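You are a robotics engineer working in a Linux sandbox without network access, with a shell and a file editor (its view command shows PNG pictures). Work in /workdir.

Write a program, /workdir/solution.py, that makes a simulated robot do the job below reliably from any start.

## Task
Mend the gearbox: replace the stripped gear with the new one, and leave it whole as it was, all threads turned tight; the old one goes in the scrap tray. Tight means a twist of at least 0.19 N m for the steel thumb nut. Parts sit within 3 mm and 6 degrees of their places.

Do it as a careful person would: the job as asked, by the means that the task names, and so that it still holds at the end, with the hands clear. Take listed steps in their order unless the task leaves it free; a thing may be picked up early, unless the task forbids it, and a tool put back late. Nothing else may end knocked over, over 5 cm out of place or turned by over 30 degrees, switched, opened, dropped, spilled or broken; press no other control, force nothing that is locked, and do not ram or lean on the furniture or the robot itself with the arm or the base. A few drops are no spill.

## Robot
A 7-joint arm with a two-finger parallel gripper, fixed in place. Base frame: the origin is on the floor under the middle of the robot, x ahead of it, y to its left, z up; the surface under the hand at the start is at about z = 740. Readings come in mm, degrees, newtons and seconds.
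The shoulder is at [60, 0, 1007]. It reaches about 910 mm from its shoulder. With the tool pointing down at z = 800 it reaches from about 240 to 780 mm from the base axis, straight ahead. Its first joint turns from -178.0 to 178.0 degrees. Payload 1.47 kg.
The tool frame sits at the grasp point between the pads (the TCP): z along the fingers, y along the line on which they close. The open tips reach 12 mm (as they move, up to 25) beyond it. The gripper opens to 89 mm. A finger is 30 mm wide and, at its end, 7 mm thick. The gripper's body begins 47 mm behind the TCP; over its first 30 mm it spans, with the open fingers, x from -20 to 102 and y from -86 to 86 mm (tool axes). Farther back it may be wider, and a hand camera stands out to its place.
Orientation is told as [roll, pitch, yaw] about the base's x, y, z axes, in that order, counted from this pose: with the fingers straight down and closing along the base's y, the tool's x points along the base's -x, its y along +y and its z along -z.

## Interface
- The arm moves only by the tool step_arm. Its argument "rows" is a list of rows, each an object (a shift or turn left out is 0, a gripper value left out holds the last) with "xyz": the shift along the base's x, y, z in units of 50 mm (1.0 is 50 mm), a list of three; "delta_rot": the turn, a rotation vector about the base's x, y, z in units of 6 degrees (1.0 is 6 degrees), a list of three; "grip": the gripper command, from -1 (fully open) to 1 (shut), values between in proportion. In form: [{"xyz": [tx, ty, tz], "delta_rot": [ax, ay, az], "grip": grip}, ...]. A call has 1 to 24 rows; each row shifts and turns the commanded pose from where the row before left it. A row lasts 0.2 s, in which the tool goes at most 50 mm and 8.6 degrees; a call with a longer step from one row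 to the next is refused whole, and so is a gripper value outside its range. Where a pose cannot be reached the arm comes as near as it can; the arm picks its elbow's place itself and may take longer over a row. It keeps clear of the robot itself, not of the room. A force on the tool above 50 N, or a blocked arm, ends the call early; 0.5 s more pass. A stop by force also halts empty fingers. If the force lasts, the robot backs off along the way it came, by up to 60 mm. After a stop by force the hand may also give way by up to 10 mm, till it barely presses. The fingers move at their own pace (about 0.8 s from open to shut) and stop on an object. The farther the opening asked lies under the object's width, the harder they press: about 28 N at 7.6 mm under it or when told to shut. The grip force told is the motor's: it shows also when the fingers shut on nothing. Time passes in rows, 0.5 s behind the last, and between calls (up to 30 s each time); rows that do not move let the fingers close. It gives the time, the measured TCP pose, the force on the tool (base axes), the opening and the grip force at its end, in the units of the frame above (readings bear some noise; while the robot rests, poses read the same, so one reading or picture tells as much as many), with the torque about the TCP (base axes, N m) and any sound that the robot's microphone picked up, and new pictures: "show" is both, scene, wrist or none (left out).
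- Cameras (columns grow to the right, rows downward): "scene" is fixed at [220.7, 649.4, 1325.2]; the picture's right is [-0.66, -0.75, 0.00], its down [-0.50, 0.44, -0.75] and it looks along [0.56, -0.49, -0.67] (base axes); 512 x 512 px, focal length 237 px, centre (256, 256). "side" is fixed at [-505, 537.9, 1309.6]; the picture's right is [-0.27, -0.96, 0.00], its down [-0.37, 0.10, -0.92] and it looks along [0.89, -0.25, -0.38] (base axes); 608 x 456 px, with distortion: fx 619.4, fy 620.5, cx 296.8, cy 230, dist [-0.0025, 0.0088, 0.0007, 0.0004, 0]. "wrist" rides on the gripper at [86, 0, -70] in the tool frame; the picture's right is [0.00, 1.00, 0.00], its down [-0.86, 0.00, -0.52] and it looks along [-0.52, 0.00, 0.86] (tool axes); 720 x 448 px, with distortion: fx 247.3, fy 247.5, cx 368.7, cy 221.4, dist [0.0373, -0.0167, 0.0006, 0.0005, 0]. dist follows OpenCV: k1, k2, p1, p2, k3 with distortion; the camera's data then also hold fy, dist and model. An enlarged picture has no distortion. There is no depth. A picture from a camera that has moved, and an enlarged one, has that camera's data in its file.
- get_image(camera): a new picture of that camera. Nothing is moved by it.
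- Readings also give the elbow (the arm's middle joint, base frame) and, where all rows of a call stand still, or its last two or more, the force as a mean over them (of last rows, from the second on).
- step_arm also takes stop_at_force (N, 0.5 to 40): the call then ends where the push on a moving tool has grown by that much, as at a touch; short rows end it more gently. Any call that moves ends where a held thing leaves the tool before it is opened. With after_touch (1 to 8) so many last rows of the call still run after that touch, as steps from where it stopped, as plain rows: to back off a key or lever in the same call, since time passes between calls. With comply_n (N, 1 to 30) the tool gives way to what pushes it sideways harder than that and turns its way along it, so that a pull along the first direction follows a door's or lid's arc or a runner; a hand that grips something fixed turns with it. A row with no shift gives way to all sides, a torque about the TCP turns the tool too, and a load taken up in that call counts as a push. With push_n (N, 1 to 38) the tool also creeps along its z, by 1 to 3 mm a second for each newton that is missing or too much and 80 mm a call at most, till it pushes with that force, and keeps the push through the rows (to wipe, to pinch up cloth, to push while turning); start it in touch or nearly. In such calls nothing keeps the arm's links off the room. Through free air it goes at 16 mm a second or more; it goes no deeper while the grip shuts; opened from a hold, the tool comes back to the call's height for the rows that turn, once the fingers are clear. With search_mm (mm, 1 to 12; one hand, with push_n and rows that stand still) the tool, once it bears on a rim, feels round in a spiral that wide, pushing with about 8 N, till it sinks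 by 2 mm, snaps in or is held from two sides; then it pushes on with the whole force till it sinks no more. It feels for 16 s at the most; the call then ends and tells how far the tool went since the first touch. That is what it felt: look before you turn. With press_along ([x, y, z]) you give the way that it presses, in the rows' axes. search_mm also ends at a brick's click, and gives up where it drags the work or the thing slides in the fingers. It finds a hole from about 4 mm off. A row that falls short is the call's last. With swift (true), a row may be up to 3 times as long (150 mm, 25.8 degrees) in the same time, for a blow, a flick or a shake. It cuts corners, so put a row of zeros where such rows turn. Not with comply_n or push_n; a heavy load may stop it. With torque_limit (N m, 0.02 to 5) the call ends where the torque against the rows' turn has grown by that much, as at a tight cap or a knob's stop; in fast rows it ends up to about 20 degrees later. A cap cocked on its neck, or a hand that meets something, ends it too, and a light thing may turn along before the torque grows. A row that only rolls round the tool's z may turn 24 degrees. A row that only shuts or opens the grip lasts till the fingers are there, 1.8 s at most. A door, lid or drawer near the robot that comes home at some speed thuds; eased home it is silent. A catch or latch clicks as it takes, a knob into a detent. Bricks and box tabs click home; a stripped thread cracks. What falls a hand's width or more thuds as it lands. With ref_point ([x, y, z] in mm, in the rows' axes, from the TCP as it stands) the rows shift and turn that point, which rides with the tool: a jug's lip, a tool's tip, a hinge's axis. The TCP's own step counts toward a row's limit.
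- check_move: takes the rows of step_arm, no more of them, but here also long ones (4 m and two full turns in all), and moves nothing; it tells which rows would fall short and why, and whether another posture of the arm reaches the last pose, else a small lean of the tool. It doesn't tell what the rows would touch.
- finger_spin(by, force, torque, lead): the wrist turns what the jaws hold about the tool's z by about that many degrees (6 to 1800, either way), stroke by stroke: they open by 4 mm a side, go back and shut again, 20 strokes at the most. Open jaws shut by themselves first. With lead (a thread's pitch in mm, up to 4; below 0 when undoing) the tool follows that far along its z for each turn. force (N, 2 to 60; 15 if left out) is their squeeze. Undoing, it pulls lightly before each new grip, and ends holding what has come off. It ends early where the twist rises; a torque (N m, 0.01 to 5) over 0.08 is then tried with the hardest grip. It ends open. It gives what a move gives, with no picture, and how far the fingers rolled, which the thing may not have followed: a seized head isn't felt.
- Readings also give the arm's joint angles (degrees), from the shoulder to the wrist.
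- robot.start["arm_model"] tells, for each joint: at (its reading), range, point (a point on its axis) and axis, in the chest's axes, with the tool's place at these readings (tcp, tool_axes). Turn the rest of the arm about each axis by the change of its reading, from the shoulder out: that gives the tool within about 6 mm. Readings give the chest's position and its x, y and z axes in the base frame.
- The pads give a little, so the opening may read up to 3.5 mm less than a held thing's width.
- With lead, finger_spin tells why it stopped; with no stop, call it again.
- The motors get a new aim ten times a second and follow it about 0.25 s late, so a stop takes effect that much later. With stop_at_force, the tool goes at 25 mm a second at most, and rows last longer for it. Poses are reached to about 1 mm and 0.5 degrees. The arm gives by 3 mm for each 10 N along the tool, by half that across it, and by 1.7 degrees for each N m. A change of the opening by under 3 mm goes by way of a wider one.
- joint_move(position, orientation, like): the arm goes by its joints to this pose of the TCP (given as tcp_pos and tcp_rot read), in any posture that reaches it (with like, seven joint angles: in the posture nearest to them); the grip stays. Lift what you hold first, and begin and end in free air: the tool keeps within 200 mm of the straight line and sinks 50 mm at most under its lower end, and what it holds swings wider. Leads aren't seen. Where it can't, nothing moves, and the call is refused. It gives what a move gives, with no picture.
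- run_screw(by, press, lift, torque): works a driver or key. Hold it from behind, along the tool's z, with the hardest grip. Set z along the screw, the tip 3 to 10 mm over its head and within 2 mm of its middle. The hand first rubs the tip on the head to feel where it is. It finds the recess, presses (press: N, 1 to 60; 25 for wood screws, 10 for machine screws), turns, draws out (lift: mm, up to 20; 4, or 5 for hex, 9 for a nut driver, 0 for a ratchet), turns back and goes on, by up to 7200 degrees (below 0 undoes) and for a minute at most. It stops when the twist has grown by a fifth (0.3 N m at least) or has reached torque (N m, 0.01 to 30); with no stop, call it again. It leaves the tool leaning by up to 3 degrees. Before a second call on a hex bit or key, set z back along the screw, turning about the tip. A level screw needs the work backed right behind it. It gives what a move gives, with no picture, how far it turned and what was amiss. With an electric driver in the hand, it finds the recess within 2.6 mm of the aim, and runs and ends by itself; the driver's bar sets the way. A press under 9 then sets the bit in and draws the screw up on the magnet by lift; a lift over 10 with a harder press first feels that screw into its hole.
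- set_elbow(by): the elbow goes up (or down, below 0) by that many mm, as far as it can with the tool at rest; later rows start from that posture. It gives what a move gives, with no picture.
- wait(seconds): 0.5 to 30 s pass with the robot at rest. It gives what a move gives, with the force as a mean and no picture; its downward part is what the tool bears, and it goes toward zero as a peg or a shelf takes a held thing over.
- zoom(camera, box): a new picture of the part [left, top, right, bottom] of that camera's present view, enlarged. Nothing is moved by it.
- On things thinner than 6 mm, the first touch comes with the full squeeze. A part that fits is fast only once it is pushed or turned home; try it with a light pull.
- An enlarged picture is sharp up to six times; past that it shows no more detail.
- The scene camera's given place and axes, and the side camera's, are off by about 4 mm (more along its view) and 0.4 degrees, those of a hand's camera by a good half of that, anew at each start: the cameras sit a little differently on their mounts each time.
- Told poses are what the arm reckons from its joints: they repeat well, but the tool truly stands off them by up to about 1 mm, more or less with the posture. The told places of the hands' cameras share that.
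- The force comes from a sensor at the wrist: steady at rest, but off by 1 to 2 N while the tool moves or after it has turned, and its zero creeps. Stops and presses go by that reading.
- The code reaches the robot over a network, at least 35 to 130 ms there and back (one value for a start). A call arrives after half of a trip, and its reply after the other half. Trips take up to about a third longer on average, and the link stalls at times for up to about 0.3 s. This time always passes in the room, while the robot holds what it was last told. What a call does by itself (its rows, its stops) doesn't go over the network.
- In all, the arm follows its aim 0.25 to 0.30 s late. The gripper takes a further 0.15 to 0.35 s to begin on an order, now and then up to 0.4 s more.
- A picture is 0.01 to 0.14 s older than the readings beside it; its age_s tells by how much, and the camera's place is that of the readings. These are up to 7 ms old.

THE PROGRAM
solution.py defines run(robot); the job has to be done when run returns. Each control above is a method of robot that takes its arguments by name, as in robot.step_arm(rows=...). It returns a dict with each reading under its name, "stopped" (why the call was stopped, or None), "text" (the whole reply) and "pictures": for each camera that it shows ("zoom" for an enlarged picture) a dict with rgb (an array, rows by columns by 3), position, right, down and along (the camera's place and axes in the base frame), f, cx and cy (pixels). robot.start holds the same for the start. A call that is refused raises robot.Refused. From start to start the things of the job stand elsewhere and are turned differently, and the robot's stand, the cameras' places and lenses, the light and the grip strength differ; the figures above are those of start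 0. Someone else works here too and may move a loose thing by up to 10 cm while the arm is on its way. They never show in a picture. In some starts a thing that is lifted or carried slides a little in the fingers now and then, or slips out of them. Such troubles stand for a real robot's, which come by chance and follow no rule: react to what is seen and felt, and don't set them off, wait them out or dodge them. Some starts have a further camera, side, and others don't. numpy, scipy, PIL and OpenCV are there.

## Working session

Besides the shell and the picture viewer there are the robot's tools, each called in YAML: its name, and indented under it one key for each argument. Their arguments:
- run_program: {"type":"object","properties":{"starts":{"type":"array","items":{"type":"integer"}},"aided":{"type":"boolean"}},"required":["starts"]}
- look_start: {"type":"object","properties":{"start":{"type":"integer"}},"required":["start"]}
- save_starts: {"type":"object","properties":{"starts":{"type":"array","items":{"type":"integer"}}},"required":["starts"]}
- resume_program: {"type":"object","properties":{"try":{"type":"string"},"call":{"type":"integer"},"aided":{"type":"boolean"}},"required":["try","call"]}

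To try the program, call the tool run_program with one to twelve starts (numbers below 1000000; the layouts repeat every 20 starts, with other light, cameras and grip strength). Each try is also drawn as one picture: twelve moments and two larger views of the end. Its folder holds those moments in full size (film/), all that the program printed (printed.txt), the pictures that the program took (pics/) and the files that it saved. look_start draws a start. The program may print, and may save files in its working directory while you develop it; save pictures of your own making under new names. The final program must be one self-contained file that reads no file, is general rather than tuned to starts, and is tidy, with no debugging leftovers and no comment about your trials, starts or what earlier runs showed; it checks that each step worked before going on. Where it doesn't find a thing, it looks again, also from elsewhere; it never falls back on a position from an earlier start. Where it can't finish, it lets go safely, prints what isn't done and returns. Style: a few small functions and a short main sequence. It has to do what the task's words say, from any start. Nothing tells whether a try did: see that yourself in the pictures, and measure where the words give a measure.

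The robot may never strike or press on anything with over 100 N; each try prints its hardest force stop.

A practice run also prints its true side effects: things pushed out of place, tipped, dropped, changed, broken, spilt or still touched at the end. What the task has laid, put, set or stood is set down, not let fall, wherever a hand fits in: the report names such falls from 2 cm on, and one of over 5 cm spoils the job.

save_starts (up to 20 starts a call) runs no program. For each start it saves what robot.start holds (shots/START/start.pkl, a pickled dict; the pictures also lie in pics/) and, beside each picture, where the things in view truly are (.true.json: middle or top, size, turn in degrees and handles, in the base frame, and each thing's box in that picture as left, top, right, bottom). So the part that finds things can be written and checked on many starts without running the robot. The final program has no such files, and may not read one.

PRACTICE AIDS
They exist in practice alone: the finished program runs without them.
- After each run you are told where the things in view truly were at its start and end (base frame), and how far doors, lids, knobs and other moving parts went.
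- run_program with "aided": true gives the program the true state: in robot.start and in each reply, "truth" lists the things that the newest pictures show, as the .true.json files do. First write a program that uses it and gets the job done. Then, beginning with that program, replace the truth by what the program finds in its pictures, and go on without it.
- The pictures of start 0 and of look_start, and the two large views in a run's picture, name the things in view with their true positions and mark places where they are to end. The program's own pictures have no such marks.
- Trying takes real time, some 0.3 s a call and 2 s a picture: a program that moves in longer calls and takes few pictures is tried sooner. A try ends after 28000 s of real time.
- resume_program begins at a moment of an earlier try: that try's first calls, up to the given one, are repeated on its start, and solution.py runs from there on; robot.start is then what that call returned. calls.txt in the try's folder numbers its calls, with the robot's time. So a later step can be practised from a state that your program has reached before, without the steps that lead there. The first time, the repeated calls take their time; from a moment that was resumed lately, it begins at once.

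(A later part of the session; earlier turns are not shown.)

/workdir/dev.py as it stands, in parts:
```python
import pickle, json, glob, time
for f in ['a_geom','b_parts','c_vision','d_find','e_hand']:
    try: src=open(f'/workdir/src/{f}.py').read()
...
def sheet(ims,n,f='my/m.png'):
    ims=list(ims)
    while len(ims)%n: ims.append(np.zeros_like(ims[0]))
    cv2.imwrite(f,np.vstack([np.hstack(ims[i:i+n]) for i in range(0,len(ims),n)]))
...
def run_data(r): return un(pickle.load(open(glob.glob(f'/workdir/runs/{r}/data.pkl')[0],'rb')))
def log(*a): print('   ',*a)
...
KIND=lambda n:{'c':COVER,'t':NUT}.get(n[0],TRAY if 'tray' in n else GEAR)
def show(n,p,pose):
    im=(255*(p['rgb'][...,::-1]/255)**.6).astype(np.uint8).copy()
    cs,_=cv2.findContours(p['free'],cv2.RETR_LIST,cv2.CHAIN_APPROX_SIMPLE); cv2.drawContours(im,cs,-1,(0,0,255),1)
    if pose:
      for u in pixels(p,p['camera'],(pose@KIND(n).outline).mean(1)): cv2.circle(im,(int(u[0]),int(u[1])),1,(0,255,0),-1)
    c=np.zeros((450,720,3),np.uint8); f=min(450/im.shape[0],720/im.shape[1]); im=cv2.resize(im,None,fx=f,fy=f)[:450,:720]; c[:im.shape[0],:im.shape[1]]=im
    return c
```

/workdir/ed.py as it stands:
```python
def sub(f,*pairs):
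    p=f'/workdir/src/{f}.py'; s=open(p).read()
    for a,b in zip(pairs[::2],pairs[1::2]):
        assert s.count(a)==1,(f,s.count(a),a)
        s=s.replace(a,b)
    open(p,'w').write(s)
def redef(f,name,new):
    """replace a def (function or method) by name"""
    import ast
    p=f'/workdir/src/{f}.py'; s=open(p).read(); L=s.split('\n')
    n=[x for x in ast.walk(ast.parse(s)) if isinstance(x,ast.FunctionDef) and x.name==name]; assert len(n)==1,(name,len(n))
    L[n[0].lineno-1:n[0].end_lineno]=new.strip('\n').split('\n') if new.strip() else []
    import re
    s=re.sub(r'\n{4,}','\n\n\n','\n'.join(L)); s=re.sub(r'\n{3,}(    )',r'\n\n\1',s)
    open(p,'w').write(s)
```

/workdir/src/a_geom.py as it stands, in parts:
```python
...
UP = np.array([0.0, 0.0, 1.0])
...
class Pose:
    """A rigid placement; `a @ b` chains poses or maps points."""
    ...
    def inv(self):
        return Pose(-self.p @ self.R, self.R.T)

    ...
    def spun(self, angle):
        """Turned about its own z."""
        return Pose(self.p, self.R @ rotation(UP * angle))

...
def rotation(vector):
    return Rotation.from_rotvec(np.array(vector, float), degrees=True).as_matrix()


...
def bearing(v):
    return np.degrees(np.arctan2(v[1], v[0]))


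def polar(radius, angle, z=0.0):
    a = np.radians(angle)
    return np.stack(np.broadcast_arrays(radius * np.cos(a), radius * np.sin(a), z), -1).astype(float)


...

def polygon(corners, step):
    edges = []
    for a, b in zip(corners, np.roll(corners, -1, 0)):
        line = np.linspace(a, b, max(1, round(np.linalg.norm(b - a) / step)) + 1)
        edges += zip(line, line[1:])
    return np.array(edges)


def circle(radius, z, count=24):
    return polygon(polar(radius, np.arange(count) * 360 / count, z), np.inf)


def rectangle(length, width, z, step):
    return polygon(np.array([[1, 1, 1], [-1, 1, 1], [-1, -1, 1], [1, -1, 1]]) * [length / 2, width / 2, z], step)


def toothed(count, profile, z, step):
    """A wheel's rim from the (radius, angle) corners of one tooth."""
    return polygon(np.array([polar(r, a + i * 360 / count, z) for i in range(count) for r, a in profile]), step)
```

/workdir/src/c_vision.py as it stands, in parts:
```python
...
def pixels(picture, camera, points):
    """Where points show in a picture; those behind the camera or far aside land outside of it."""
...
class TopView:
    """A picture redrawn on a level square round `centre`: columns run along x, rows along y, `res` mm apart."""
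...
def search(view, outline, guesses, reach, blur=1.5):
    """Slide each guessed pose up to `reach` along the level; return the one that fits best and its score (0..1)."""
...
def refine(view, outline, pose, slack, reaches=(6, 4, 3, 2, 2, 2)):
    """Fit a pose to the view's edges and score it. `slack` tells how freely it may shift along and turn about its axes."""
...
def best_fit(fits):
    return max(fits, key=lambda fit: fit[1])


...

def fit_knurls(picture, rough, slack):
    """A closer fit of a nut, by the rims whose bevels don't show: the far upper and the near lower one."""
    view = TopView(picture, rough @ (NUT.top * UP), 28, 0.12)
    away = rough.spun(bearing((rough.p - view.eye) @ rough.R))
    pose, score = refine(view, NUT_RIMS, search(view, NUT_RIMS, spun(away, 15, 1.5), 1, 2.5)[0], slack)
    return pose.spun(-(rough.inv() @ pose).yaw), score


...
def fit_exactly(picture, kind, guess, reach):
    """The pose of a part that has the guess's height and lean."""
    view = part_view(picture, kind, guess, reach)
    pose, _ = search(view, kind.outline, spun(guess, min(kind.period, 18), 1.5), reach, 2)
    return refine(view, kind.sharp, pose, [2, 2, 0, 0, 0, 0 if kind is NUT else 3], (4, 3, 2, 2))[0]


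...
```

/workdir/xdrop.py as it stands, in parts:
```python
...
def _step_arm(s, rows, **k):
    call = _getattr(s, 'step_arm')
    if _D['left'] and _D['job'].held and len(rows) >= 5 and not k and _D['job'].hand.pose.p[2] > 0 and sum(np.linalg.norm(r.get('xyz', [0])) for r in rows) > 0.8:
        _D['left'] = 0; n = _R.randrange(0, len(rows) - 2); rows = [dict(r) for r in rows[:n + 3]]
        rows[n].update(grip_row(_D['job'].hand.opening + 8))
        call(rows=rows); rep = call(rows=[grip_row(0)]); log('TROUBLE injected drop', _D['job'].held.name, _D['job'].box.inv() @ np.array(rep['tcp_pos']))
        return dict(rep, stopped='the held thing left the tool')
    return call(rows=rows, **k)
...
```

```bash
cd /workdir; grep -h "injected" runs/013*/log.txt | wc -l; for s in 1 2 4 8 9 10 13 17; do echo == $s; grep "injected\|sees" runs/013_start$s/log.txt | awk '/injected/{n=3; print; next} n-->0' | cut -c1-120 | awk '{$1=$1};1'; done; cat > t18.py <<'E'
exec(open('dev.py').read())
ims=[]
for s in (1,2,4,8,9,10,13,17):
    D=run_data(f'013_start{s}'); i=0
    for l in open(f'runs/013_start{s}/log.txt'):
        if 'injected' in l:
            for n,p,g,r,pose,sc in D['sees'][i:i+2]:
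                im=cv2.resize(show(n,p,pose),(360,225)); cv2.putText(im,'%d %.2f'%(s,sc),(5,20),0,.6,(255,0,0),2); ims.append(im)
        i+=l.strip().startswith('sees')
sheet(ims,4)
E
python3 t18.py
```

```text
14
== 1
TROUBLE injected drop thumb nut [-148.47 -55.71 66.1 ]
sees thumb nut [212.35 412.06 751.15] [ 24.09 -12.32 0.65] tilt 0.26 score 0.05
sees thumb nut [247.03 403.38 751.18] [ 2.07 -2.09 0.68] tilt 8.06 score 0.58
sees thumb nut [245.85 403.92 744.04] [-1.17 0.54 -7.14] tilt 14.06 score 0.41
== 2
TROUBLE injected drop stripped gear [171.77 7.65 111.1 ]
sees stripped gear [439.58 320.9 749.77] [ 16.87 -20.36 -0.43] tilt 15.17 score 0.12
sees stripped gear [580.27 307.26 741.72] [ -2.54 -16.06 -8.48] tilt 24.19 score 0.05
sees stripped gear [392.66 238.72 756.55] [ 4.85 -6.61 6.35] tilt 23.67 score 0.09
== 4
TROUBLE injected drop thumb nut [127.04 -31.65 65.8 ]
sees thumb nut [357.73 268.08 750.53] [ 3.22 -24.37 0.13] tilt 1.2 score 0.25
sees thumb nut [361.77 263.32 756.28] [0.97 0.27 5.88] tilt 10.23 score 0.72
sees thumb nut [318.55 292.69 751.24] [ 2.82 -1.38 -3.25] tilt 1.49 score 0.45
== 8
TROUBLE injected drop thumb nut [-141.62 -25.82 65.9 ]
sees thumb nut [549.87 326.61 749.89] [ 5.37 -22.7 -0.91] tilt 5.65 score 0.31
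sees thumb nut [616.84 270.43 734.56] [-0.63 0.4 -5.24] tilt 7.6 score 0.31
sees thumb nut [613.96 282.97 741.46] [0.16 8.73 1.66] tilt 3.42 score 0.32
== 9
TROUBLE injected drop thumb nut [154.65 14.76 9.5 ]
sees thumb nut [336.43 94.62 751.93] [ -0.26 -24.67 2.03] tilt 2.29 score 0.37
sees thumb nut [336.51 90.8 746.15] [-0.19 -0.15 7.25] tilt 7.98 score 0.57
sees thumb nut [336.57 94.12 743.21] [ 0.06 3.32 -2.94] tilt 13.52 score 0.46
== 10
TROUBLE injected drop thumb nut [155.41 3.17 8.9 ]
sees thumb nut [323.89 340.4 750.04] [ 1.83 -25.3 -0.46] tilt 0.8 score 0.06
sees thumb nut [329.47 340.36 787.87] [-7.28 1.44 0.37] tilt 1.84 score 0.33
sees thumb nut [372.71 310.12 805.08] [ 14.96 -14.63 -0.42] tilt 1.14 score 0.21
== 13
TROUBLE injected drop thumb nut [-155.58 21.33 8.9 ]
sees thumb nut [372.82 505.02 750.25] [-24.78 10.64 0.55] tilt 0.34 score 0.04
sees thumb nut [385.72 531. 748.8 ] [ 1.24 -1.71 -0.9 ] tilt 5.12 score 0.5
sees thumb nut [380.95 531.57 745.68] [-4.06 -0.61 -4.02] tilt 7.68 score 0.65
TROUBLE injected drop stripped gear [-62.36 192.82 110.4 ]
sees stripped gear [584.94 476.5 762.45] [ -9.64 -10.06 12.75] tilt 36.74 score 0.76
sees scrap tray [545.93 478.58 739.93] [-3.88 -7.05 -9.77] tilt 4.64 score 0.79
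sees stripped gear [545.78 478.73 749.8 ] [-0.34 -0.81 -2.65] tilt 7.02 score 0.9
TROUBLE injected drop new gear [101.18 86.41 65.5 ]
sees new gear [594.41 297.1 748.46] [26.19 5.75 -1.24] tilt 7.83 score 0.09
sees new gear [602.01 278.9 749.42] [ 0.8 0.24 -0.28] tilt 0.05 score 0.98
sees new gear [601.44 278.58 749.09] [-0.56 -0.46 -0.61] tilt 0.04 score 0.98
TROUBLE injected drop thumb nut [-157.06 -86.38 65.4 ]
sees thumb nut [325.11 434.04 750.04] [ 24.37 -12.99 0.34] tilt 1.61 score 0.32
sees thumb nut [326.93 435.1 750.07] [-1.11 2.23 0.37] tilt 0.45 score 0.42
sees thumb nut [325.41 432.51 747.09] [-3.16 -0.35 -2.61] tilt 5.47 score 0.52
== 17
TROUBLE injected drop thumb nut [-45.1 -87.58 8.8 ]
sees thumb nut [281.63 347.32 750.26] [ 25.26 -11.66 -0.04] tilt 0.64 score 0.12
sees thumb nut [272.25 327.59 745. ] [ 0.66 -0.42 -5.3 ] tilt 1.31 score 0.58
TROUBLE injected drop thumb nut [ 6.38 95.2 8.4 ]
sees thumb nut [446.57 335.93 750.06] [ 2.02 2.79 -0.24] tilt 0.43 score 0.91
sees cover [348.89 325.96 802.81] [-0.54 -0.44 -2.49] tilt 1.41 score 0.75
TROUBLE injected drop cover [43.93 50.54 65.8 ]
sees cover [374.47 290.85 721.63] [-30.62 1.24 -28.67] tilt 56.86 score 0.53
sees cover [349.29 325.74 813.21] [0.6 1.33 7.91] tilt 25.1 score 0.84
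sees cover [545.09 198. 750.12] [-0.15 0.45 -0.01] tilt 0.28 score 0.93
TROUBLE injected drop stripped gear [-104.54 -75.91 91.3 ]
sees stripped gear [254.8 424.59 750.76] [-5.12 4.61 0.46] tilt 2.0 score 0.1
sees stripped gear [351.26 290.66 788.24] [-4.14 -0.73 0.94] tilt 12.5 score 0.28
sees stripped gear [446.73 333.47 757.81] [-3.6 -2.95 7.51] tilt 17.05 score 0.11
```

View /workdir/my/m.png

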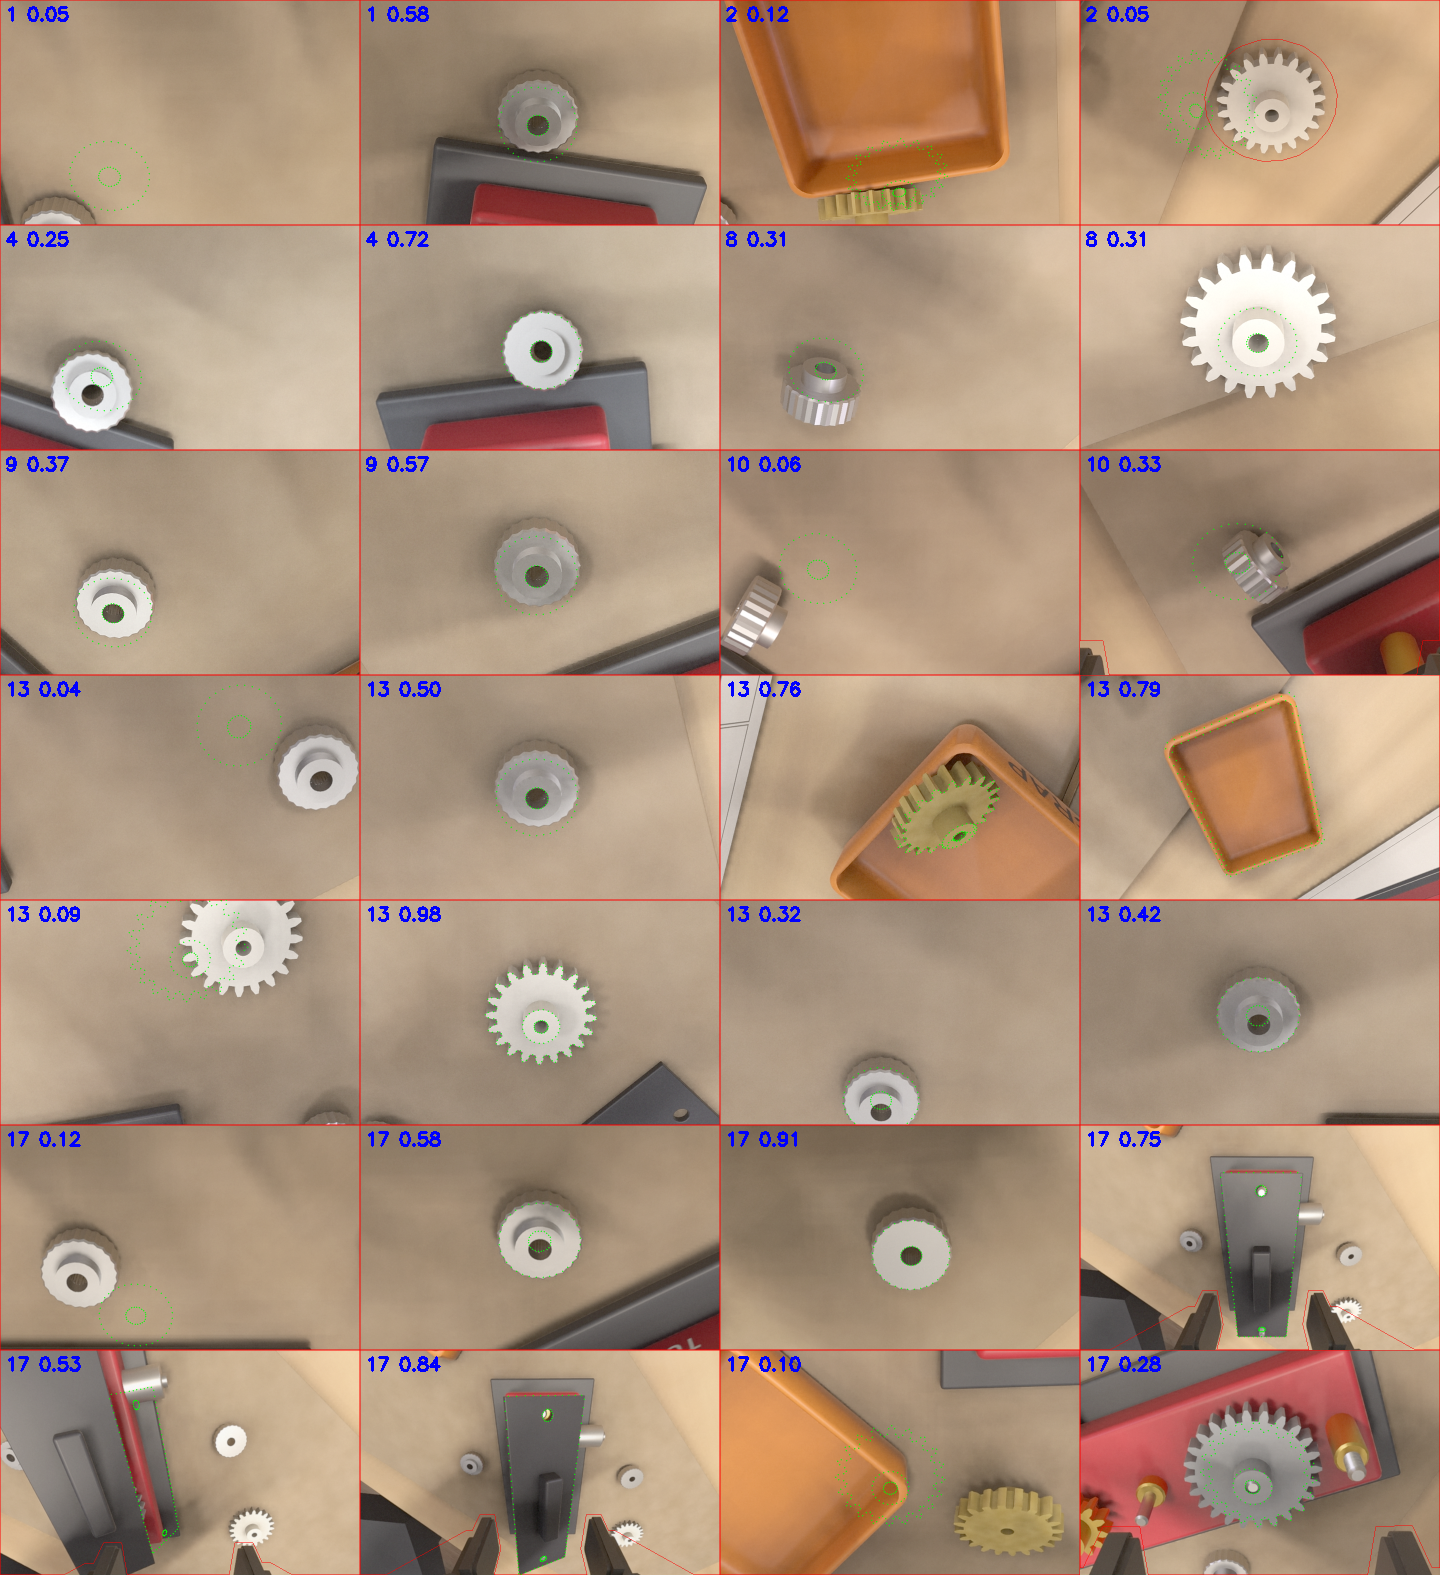

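```bash
cd /workdir && cat > src/b_parts.py <<'E'
# ---------------------------------------------------------------- the parts

def gear_rim(count, z=8):
    flank = [(count + rise, np.degrees(half / (count + rise))) for rise, half in ((-2.3, 1.57), (-0.44, 1.6), (1.86, 0.65))]
    return toothed(count, [(r, -a) for r, a in flank] + flank[::-1], z, 2.5)


def knurls(radius, z):
    """Half of a thumb nut's rim."""
    rim = toothed(24, [(radius, 0), (radius - 0.5, 7.5)], z, np.inf)
    return rim[rim[..., 0].mean(1) > 2]


# The gearbox's frame is that of its cover when fitted.
STUDS = [Pose([x, 0, 4]) for x in (-69, 69)]
PINION_SEAT, GEAR_SEAT, WHEEL_SEAT = (Pose([x, 0, -18]) for x in (-44, -11.5, 33))
BOX_HEIGHT, RIB_HEIGHT, STUD_HEIGHT = 55, 18, 7
PITCH, THREAD_LENGTH = 1.0, 6.0
MAT_SIZE, MAT_THICKNESS = (560, 245), 11

GEAR_BORE, NUT_BORE, STUD_TOP = circle(2.7, 17, 20), circle(3.25, 14), circle(2.05, STUD_HEIGHT)
HUB = joined(circle(7.1, 17), GEAR_BORE)
NUT_RIMS = joined(NUT_BORE, knurls(12, 14), knurls(12.5, 5.5) * [-1, 1, 1])
PLATE, RIB = rectangle(160, 54, 4, 5), rectangle(56, 14, RIB_HEIGHT, 5)
HOUSING = joined(rectangle(160, 54, -18, 5), rectangle(184, 78, -47, 5))
CLOSED_BOX = joined(PLATE, *(stud @ circle(12, 14) for stud in STUDS))
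OPEN_BOX = joined(PINION_SEAT @ HUB, WHEEL_SEAT @ HUB, *(stud @ STUD_TOP[::2] for stud in STUDS))

# outline: its edges as seen from above, about `top` over its underside; size: length and width; period: the turn after
# which it looks the same; grip: its width between the pads; tips: the finger tips' height on it. Round parts also have
# drums (radius, bottom, top), the wide one first, and the further edges that show from below.
Kind = namedtuple("Kind", "outline top size period grip tips drums below", defaults=[None] * 4)
GEAR = Kind(joined(gear_rim(20), HUB), 17, (44, 44), 18, 14.2, 9, [(21, 0, 8), (7.1, 8, 17)],
            joined(gear_rim(20, 0), circle(2.7, 0, 20)))
NUT = Kind(joined(circle(11.75, 14, 36), NUT_BORE), 14, (25, 25), 1, 24.3, 2.5, [(12.2, 5, 14), (7, 0, 5)],
           joined(circle(11.75, 5, 36), circle(6.8, 0), circle(3.25, 0)))
COVER = Kind(joined(PLATE, *(stud @ circle(3.7, 0, 16) for stud in STUDS)), 4, (160, 54), 180, 14.1, 6)
TRAY = Kind(joined(rectangle(100, 85, 28, 5), rectangle(94, 79, 28, 5)), 28, (100, 85), 180)


def waist(kind):
    """The middle of a round part's wide drum."""
    return np.mean(kind.drums[0][1:]) * UP


def showing(kind, eye):
    """The edges of a round part that show from a point in its own frame."""
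    sides = [polar(radius, bearing(eye) + side, [z, z + 1]) for radius, bottom, top in kind.drums
             for side in (-90, 90) for z in np.arange(bottom + 0.5, top - 1, 1.5)]
    edges = joined(kind.outline, kind.below, sides)
    x, y, z = (edges.mean(1) + np.arange(1.5, 40, 1.5)[:, None, None] * eye / np.linalg.norm(eye)).T
    hidden = sum((np.hypot(x, y) < radius - 0.4) & (bottom < z) & (z < top) for radius, bottom, top in kind.drums)
    return edges[~hidden.any(1)]


class Part:
    """A loose thing and the pose in which it was last seen, or near which it was lost."""

    def __init__(self, name, kind):
        self.name, self.kind, self.pose, self.lost = name, kind, None, False
E
cat > /tmp/e.py <<'E'
exec(open('/workdir/ed.py').read())
sub('a_geom','''def polygon(''','''def joined(*outlines):
    return np.concatenate(outlines)


def polygon(''')
sub('c_vision','''    return refine(view, kind.sharp, pose, [2, 2, 0, 0, 0, 0 if kind is NUT else 3], (4, 3, 2, 2))[0]''',
'''    edges, turn = (NUT_BORE, 0) if kind is NUT else (kind.outline, 3)
    return refine(view, edges, pose, [2, 2, 0, 0, 0, turn], (4, 3, 2, 2))[0]''',
'''def fit_knurls(''','''def search_tumbled(view, kind, middles, reach, step):
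    """Like `search`, for a round part that lies any way up, with its waist at the height of one of the middles."""
    sight, fits = Rotation.align_vectors([view.eye - middles[0]], [UP])[0].as_matrix(), []
    for tip in np.linspace(0, 180, round(180 / step) + 1):
        tipped = Pose(R=rotation([0, tip, 0])) @ Pose(-waist(kind))
        ways = [way @ tipped for middle in middles
                for way in spun(Pose(middle, sight), 360, step / max(np.sin(np.radians(tip)), 0.01))]
        guesses = [pose for way in ways for pose in spun(way, kind.period, 4.5)]
        fits.append(search(view, showing(kind, ways[0].inv() @ view.eye), guesses, reach))
    return sorted(fits, key=lambda fit: -fit[1])


def fit_tumbled(picture, kind, guess, reach):
    """The pose and score of a round part that lies any way up."""
    middle = guess @ waist(kind)
    view, fits = TopView(picture, middle, reach + kind.size[0], 0.5), []
    for pose, _ in search_tumbled(view, kind, [middle + z * UP for z in (0, -9, 9, 18)], reach, 300 / kind.size[0])[:3]:
        for res in (0.4, 0.2):
            close = TopView(picture, pose @ waist(kind), kind.size[0], res)
            pose, score = refine(close, showing(kind, pose.inv() @ view.eye), pose, [4, 4, 4, 6, 6, 4])
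        fits.append((pose, score))
    return best_fit(fits)


def fit_knurls(''')
E
python3 /tmp/e.py; cat > t19.py <<'E'
exec(open('dev.py').read())
ims=[]
for s in (1,2,4,8,9,10,13,17):
    D=run_data(f'013_start{s}'); i=0
    for l in open(f'runs/013_start{s}/log.txt'):
        if 'injected' in l:
            for n,p,g,r,pose,sc in D['sees'][i:i+2]:
                K=KIND(n)
                if not K.drums: continue
                t0=time.time(); q,s2=fit_tumbled(p,K,g,r+20); t0=time.time()-t0
                im=show(n,p,None)
                for u in pixels(p,p['camera'],(q@showing(K,q.inv()@p['camera'].p)).mean(1)): cv2.circle(im,(int(u[0]),int(u[1])),2,(0,255,0),-1)
                im=cv2.resize(im,(300,188),interpolation=cv2.INTER_AREA); cv2.putText(im,'%d %.2f t%.0f z%.0f %.0fs'%(s,s2,q.tilt,(q@waist(K))[2],t0),(5,20),0,.6,(255,0,0),2); ims.append(im)
        i+=l.strip().startswith('sees')
sheet(ims,5)
E
python3 t19.py
```

```text
(no output)
```

View /workdir/my/m.png

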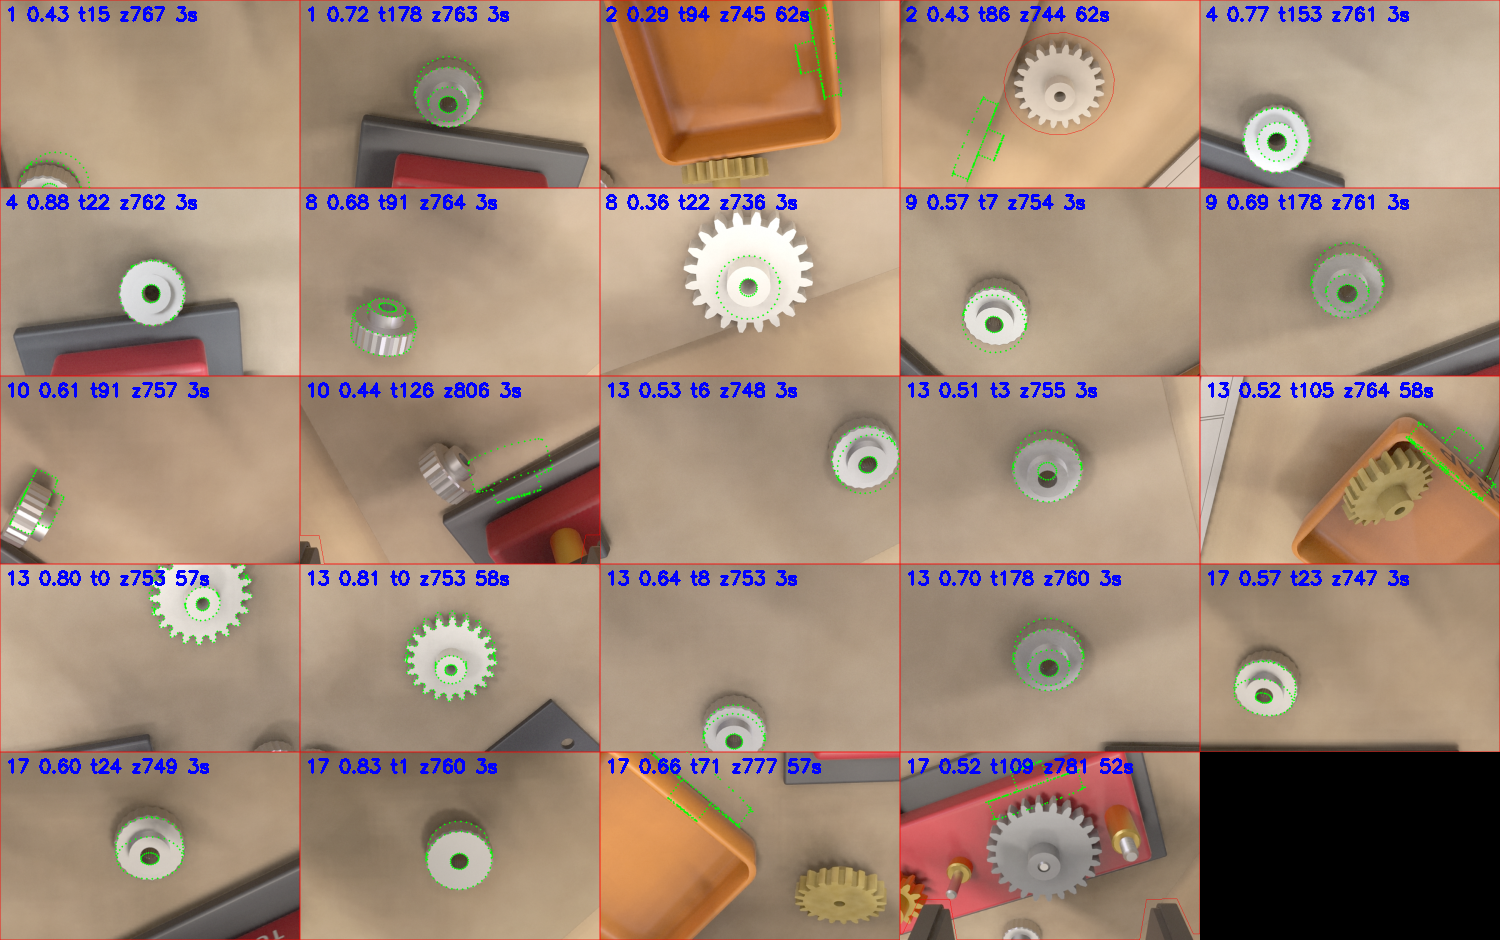

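```bash
cd /workdir && ls && ls src runs && wc -l src/*.py && cat build.sh && diff -r /tmp/src_012 src | head -400
```

```text
base.py
brief.sh
build.sh
dev.py
ed.py
mont.py
my
pics
runs
shots
solution.py
src
start0
t1.py
t10.py
t11.py
t12.py
t13.py
t14.py
t15.py
t16.py
t17.py
t18.py
t19.py
t2.py
t3.py
t4.py
t4b.py
t5.py
t6.py
t7.py
t8.py
t9.py
tools_truth.py
vis.py
x1.py
xdrop.py
runs:
002_start9
003_start9
004_start9
005_start0
005_start1
005_start13
005_start17
005_start19
005_start2
005_start3
005_start4
005_start5
005_start6
005_start7
005_start8
006_start3
007_start3
008_start3
008_start6
008_start7
009_start0
009_start1
009_start2
009_start3
009_start4
009_start9
010_start0
010_start3
010_start6
010_start7
011_start0
012_start10
012_start11
012_start12
012_start13
012_start14
012_start15
012_start16
012_start17
012_start18
012_start19
012_start5
012_start8
013_start1
013_start10
013_start13
013_start17
013_start2
013_start4
013_start8
013_start9

src:
a_geom.py
b_parts.py
c_vision.py
d_find.py
e_hand.py
f_job.py
g_steps.py
z_dev.py
  116 src/a_geom.py
   60 src/b_parts.py
  265 src/c_vision.py
  135 src/d_find.py
  177 src/e_hand.py
  247 src/f_job.py
  269 src/g_steps.py
   56 src/z_dev.py
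 1325 total
#!/bin/bash
# build.sh [dev [statefile|- [stop-step]]]
cd /workdir; python3 - "$@" <<'P'
import glob,sys,re
fs=sorted(glob.glob('src/[a-y]_*.py'))
s='\n\n\n'.join(open(f).read().strip() for f in fs)+'\n'
if 'dev' in sys.argv:
    s+=open('src/z_dev.py').read()
    if len(sys.argv)>2 and sys.argv[2]!='-': s+='_STATE = %r\n'%open(sys.argv[2]).read()
    if len(sys.argv)>3: s+='_STOP = %r\n'%sys.argv[3]
else:
    s=re.sub(r"(?m)^ *(if .*: )?(log|keep)\(.*\n","",s); s=re.sub(r"; (log|keep)\(.*","",s)
open('solution.py','w').write(s); compile(s,'solution.py','exec')
P
date
diff -r /tmp/src_012/a_geom.py src/a_geom.py
93a94,97
> def joined(*outlines):
>     return np.concatenate(outlines)
> 
> 
diff -r /tmp/src_012/b_parts.py src/b_parts.py
3c3
< def gear_rim(count):
---
> def gear_rim(count, z=8):
5c5
<     return toothed(count, [(r, -a) for r, a in flank] + flank[::-1], 8, 2.5)
---
>     return toothed(count, [(r, -a) for r, a in flank] + flank[::-1], z, 2.5)
21,40c21,53
< GEAR_BORE = circle(2.7, 17, 20)
< HUB = np.concatenate([circle(7.1, 17), GEAR_BORE])
< NUT_BORE = circle(3.25, 14)
< NUT_RIMS = np.concatenate([NUT_BORE, knurls(12, 14), knurls(12.5, 5.5) * [-1, 1, 1]])
< STUD_TOP = circle(2.05, STUD_HEIGHT)
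< PLATE = rectangle(160, 54, 4, 5)
< CLOSED_BOX = np.concatenate([PLATE] + [stud @ circle(12, 14) for stud in STUDS])
< OPEN_BOX = np.concatenate([PINION_SEAT @ HUB, WHEEL_SEAT @ HUB] + [stud @ STUD_TOP[::2] for stud in STUDS])
< 
< BOX_EDGES = np.concatenate([OPEN_BOX, PLATE + GEAR_SEAT.p[2] * UP])
< RIB = rectangle(56, 14, RIB_HEIGHT, 5)
< LID = np.concatenate([PLATE, RIB])
< 
< # outline: its edges, of which `sharp` are the most exact, about `top` above its underside; size: length and width;
< # period: the turn after which it looks the same; grip: its width between the pads; tips: the finger tips' height on it.
< Kind = namedtuple("Kind", "outline sharp top size period grip tips")
< GEAR = Kind(*[np.concatenate([gear_rim(20), HUB])] * 2, 17, (44, 44), 18, 14.2, 9)
< NUT = Kind(np.concatenate([circle(11.75, 14, 36), NUT_BORE]), NUT_BORE, 14, (25, 25), 1, 24.3, 2.5)
< COVER = Kind(*[np.concatenate([PLATE] + [stud @ circle(3.7, 0, 16) for stud in STUDS])] * 2, 4, (160, 54), 180, 14.1, 6)
< TRAY = Kind(*[rectangle(100, 85, 28, 5)] * 2, 28, (100, 85), 180, None, None)
---
> GEAR_BORE, NUT_BORE, STUD_TOP = circle(2.7, 17, 20), circle(3.25, 14), circle(2.05, STUD_HEIGHT)
> HUB = joined(circle(7.1, 17), GEAR_BORE)
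> NUT_RIMS = joined(NUT_BORE, knurls(12, 14), knurls(12.5, 5.5) * [-1, 1, 1])
> PLATE, RIB = rectangle(160, 54, 4, 5), rectangle(56, 14, RIB_HEIGHT, 5)
> HOUSING = joined(rectangle(160, 54, -18, 5), rectangle(184, 78, -47, 5))
> CLOSED_BOX = joined(PLATE, *(stud @ circle(12, 14) for stud in STUDS))
> OPEN_BOX = joined(PINION_SEAT @ HUB, WHEEL_SEAT @ HUB, *(stud @ STUD_TOP[::2] for stud in STUDS))
> 
> # outline: its edges as seen from above, about `top` over its underside; size: length and width; period: the turn after
> # which it looks the same; grip: its width between the pads; tips: the finger tips' height on it. Round parts also have
> # drums (radius, bottom, top), the wide one first, and the further edges that show from below.
> Kind = namedtuple("Kind", "outline top size period grip tips drums below", defaults=[None] * 4)
> GEAR = Kind(joined(gear_rim(20), HUB), 17, (44, 44), 18, 14.2, 9, [(21, 0, 8), (7.1, 8, 17)],
>             joined(gear_rim(20, 0), circle(2.7, 0, 20)))
> NUT = Kind(joined(circle(11.75, 14, 36), NUT_BORE), 14, (25, 25), 1, 24.3, 2.5, [(12.2, 5, 14), (7, 0, 5)],
>            joined(circle(11.75, 5, 36), circle(6.8, 0), circle(3.25, 0)))
> COVER = Kind(joined(PLATE, *(stud @ circle(3.7, 0, 16) for stud in STUDS)), 4, (160, 54), 180, 14.1, 6)
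> TRAY = Kind(joined(rectangle(100, 85, 28, 5), rectangle(94, 79, 28, 5)), 28, (100, 85), 180)
> 
> 
> def waist(kind):
>     """The middle of a round part's wide drum."""
>     return np.mean(kind.drums[0][1:]) * UP
> 
> 
> def showing(kind, eye):
>     """The edges of a round part that show from a point in its own frame."""
>     sides = [polar(radius, bearing(eye) + side, [z, z + 1]) for radius, bottom, top in kind.drums
>              for side in (-90, 90) for z in np.arange(bottom + 0.5, top - 1, 1.5)]
>     edges = joined(kind.outline, kind.below, sides)
>     x, y, z = (edges.mean(1) + np.arange(1.5, 40, 1.5)[:, None, None] * eye / np.linalg.norm(eye)).T
>     hidden = sum((np.hypot(x, y) < radius - 0.4) & (bottom < z) & (z < top) for radius, bottom, top in kind.drums)
>     return edges[~hidden.any(1)]
44c57
<     """A loose thing and the pose in which it was last seen."""
---
>     """A loose thing and the pose in which it was last seen, or near which it was lost."""
46,47c59,60
<     def __init__(self, name, kind, pose=None):
<         self.name, self.kind, self.pose = name, kind, pose
---
>     def __init__(self, name, kind):
>         self.name, self.kind, self.pose, self.lost = name, kind, None, False
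diff -r /tmp/src_012/c_vision.py src/c_vision.py
136a137,142
> def leaned(pose, most, step):
>     """The pose tipped every way by up to `most`."""
>     return [pose] + [pose.moved(0, polar(lean, way)) for lean in np.arange(step, most + 1, step)
>                      for way in np.arange(0, 360, 60 * step / lean)]
> 
> 
145,147c151,152
<     leans = [0 * UP] + [polar(lean, way) for lean in (8, 16, 24, 32) for way in np.arange(0, 360, 480 / lean)]
<     guesses = [pose @ Pose(-GEAR.top * UP) for depth in (0, 5, 10) for lean in leans
<                for pose in spun(Pose(bore + depth * sight, rotation(lean) @ guess.R), GEAR.period, 3)]
---
>     guesses = [pose @ Pose(-GEAR.top * UP) for depth in (-5, 0, 5, 10) for way in leaned(Pose(bore + depth * sight), 40, 8)
>                for pose in spun(way, GEAR.period, 3)]
150a156,190
> def tipped_plate(picture, kind, guess, reach):
>     """A rough pose for the cover or the tray that may lie aslant, found in ever finer steps."""
>     pose = upright(guess.p)
>     for res, turns, lean, rise in ((2, 180, 45, 16), (1, 10, 14, 12), (0.5, 5, 5, 4)):
>         view = TopView(picture, pose @ (kind.top * UP), reach + 0.75 * kind.size[0], res)
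>         guesses = [way.moved(z * UP) for turned in spun(pose, turns, 2 * res) for way in leaned(turned, lean, 4.5 * res)
>                    for z in np.arange(-rise, rise + 1, 4 * res)]
>         pose, reach = search(view, kind.outline[::2], guesses, reach, 1.2)[0], 7 * res
>     return pose
> 
> 
> def search_tumbled(view, kind, middles, reach, step):
>     """Like `search`, for a round part that lies any way up, with its waist at the height of one of the middles."""
>     sight, fits = Rotation.align_vectors([view.eye - middles[0]], [UP])[0].as_matrix(), []
>     for tip in np.linspace(0, 180, round(180 / step) + 1):
>         tipped = Pose(R=rotation([0, tip, 0])) @ Pose(-waist(kind))
>         ways = [way @ tipped for middle in middles
>                 for way in spun(Pose(middle, sight), 360, step / max(np.sin(np.radians(tip)), 0.01))]
>         guesses = [pose for way in ways for pose in spun(way, kind.period, 4.5)]
>         fits.append(search(view, showing(kind, ways[0].inv() @ view.eye), guesses, reach))
>     return sorted(fits, key=lambda fit: -fit[1])
> 
> 
> def fit_tumbled(picture, kind, guess, reach):
>     """The pose and score of a round part that lies any way up."""
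>     middle = guess @ waist(kind)
>     view, fits = TopView(picture, middle, reach + kind.size[0], 0.5), []
>     for pose, _ in search_tumbled(view, kind, [middle + z * UP for z in (0, -9, 9, 18)], reach, 300 / kind.size[0])[:3]:
>         for res in (0.4, 0.2):
>             close = TopView(picture, pose @ waist(kind), kind.size[0], res)
>             pose, score = refine(close, showing(kind, pose.inv() @ view.eye), pose, [4, 4, 4, 6, 6, 4])
>         fits.append((pose, score))
>     return best_fit(fits)
> 
> 
165,166c205,207
<     if kind is GEAR and fit[1] < 0.75:
<         return best_fit([fit, refine(view, kind.outline, tipped_gear(view, guess, reach), slack)])
---
>     if kind is not NUT and fit[1] < 0.68:
>         rough = tipped_gear(view, guess, reach) if kind is GEAR else tipped_plate(picture, kind, guess, reach)
>         return best_fit([fit, refine(view, kind.outline, rough, slack)])
199c240,241
<     return refine(view, kind.sharp, pose, [2, 2, 0, 0, 0, 0 if kind is NUT else 3], (4, 3, 2, 2))[0]
---
>     edges, turn = (NUT_BORE, 0) if kind is NUT else (kind.outline, 3)
>     return refine(view, edges, pose, [2, 2, 0, 0, 0, turn], (4, 3, 2, 2))[0]
diff -r /tmp/src_012/f_job.py src/f_job.py
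90c90
<             if pose.tilt < 3 and abs(pose.p[2] - level) < 3.5:
---
>             if pose.tilt < 3.5 and -5.5 < pose.p[2] - level < 2.5:
92c92
<         part.pose = pose
---
>         part.pose, part.lost = pose, False
149c149
<             self.held.pose, self.held = upright([*pose.p[:2], self.bench.z], pose.yaw), None
---
>             self.held.pose, self.held.lost, self.held = upright([*pose.p[:2], self.bench.z], pose.yaw), True, None
226c226
<         if not self.handy(part.pose) and not self.handy(self.locate(part)):
---
>         if (part.lost or not self.handy(part.pose)) and not self.handy(self.locate(part)):
diff -r /tmp/src_012/g_steps.py src/g_steps.py
5c5
< SNUG, TIGHT, FIRM = 0.09, 0.22, 0.3
---
> SNUG, TIGHT, FIRM = 0.17, 0.22, 0.38
209c209
<     """Run a nut down with a light grip, then turn it tight slowly with the full one."""
---
>     """Run a nut down with a lighter grip, then turn it tight slowly with the full one."""
212,213c212,213
<     for _ in range(16):
<         regrip(hand, nut, NUT.grip - 4, STROKE)
---
>     for stroke in range(16):
>         regrip(hand, nut, NUT.grip - 6, STROKE)
215,216c215,216
<         nut.pose = nut.pose.at_height(max(seat.p[2], nut.pose.p[2] - LEAD))
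<         if (snug or nut.pose.p[2] == seat.p[2]) and turn_firmly(hand, nut) >= TIGHT:
---
>         nut.pose = nut.pose.at_height(max(seat.p[2], nut.pose.p[2] - PITCH * (hand.wrist + STROKE / 2) / 360))
>         if (snug or stroke * LEAD > THREAD_LENGTH) and turn_firmly(hand, nut) >= TIGHT:
```

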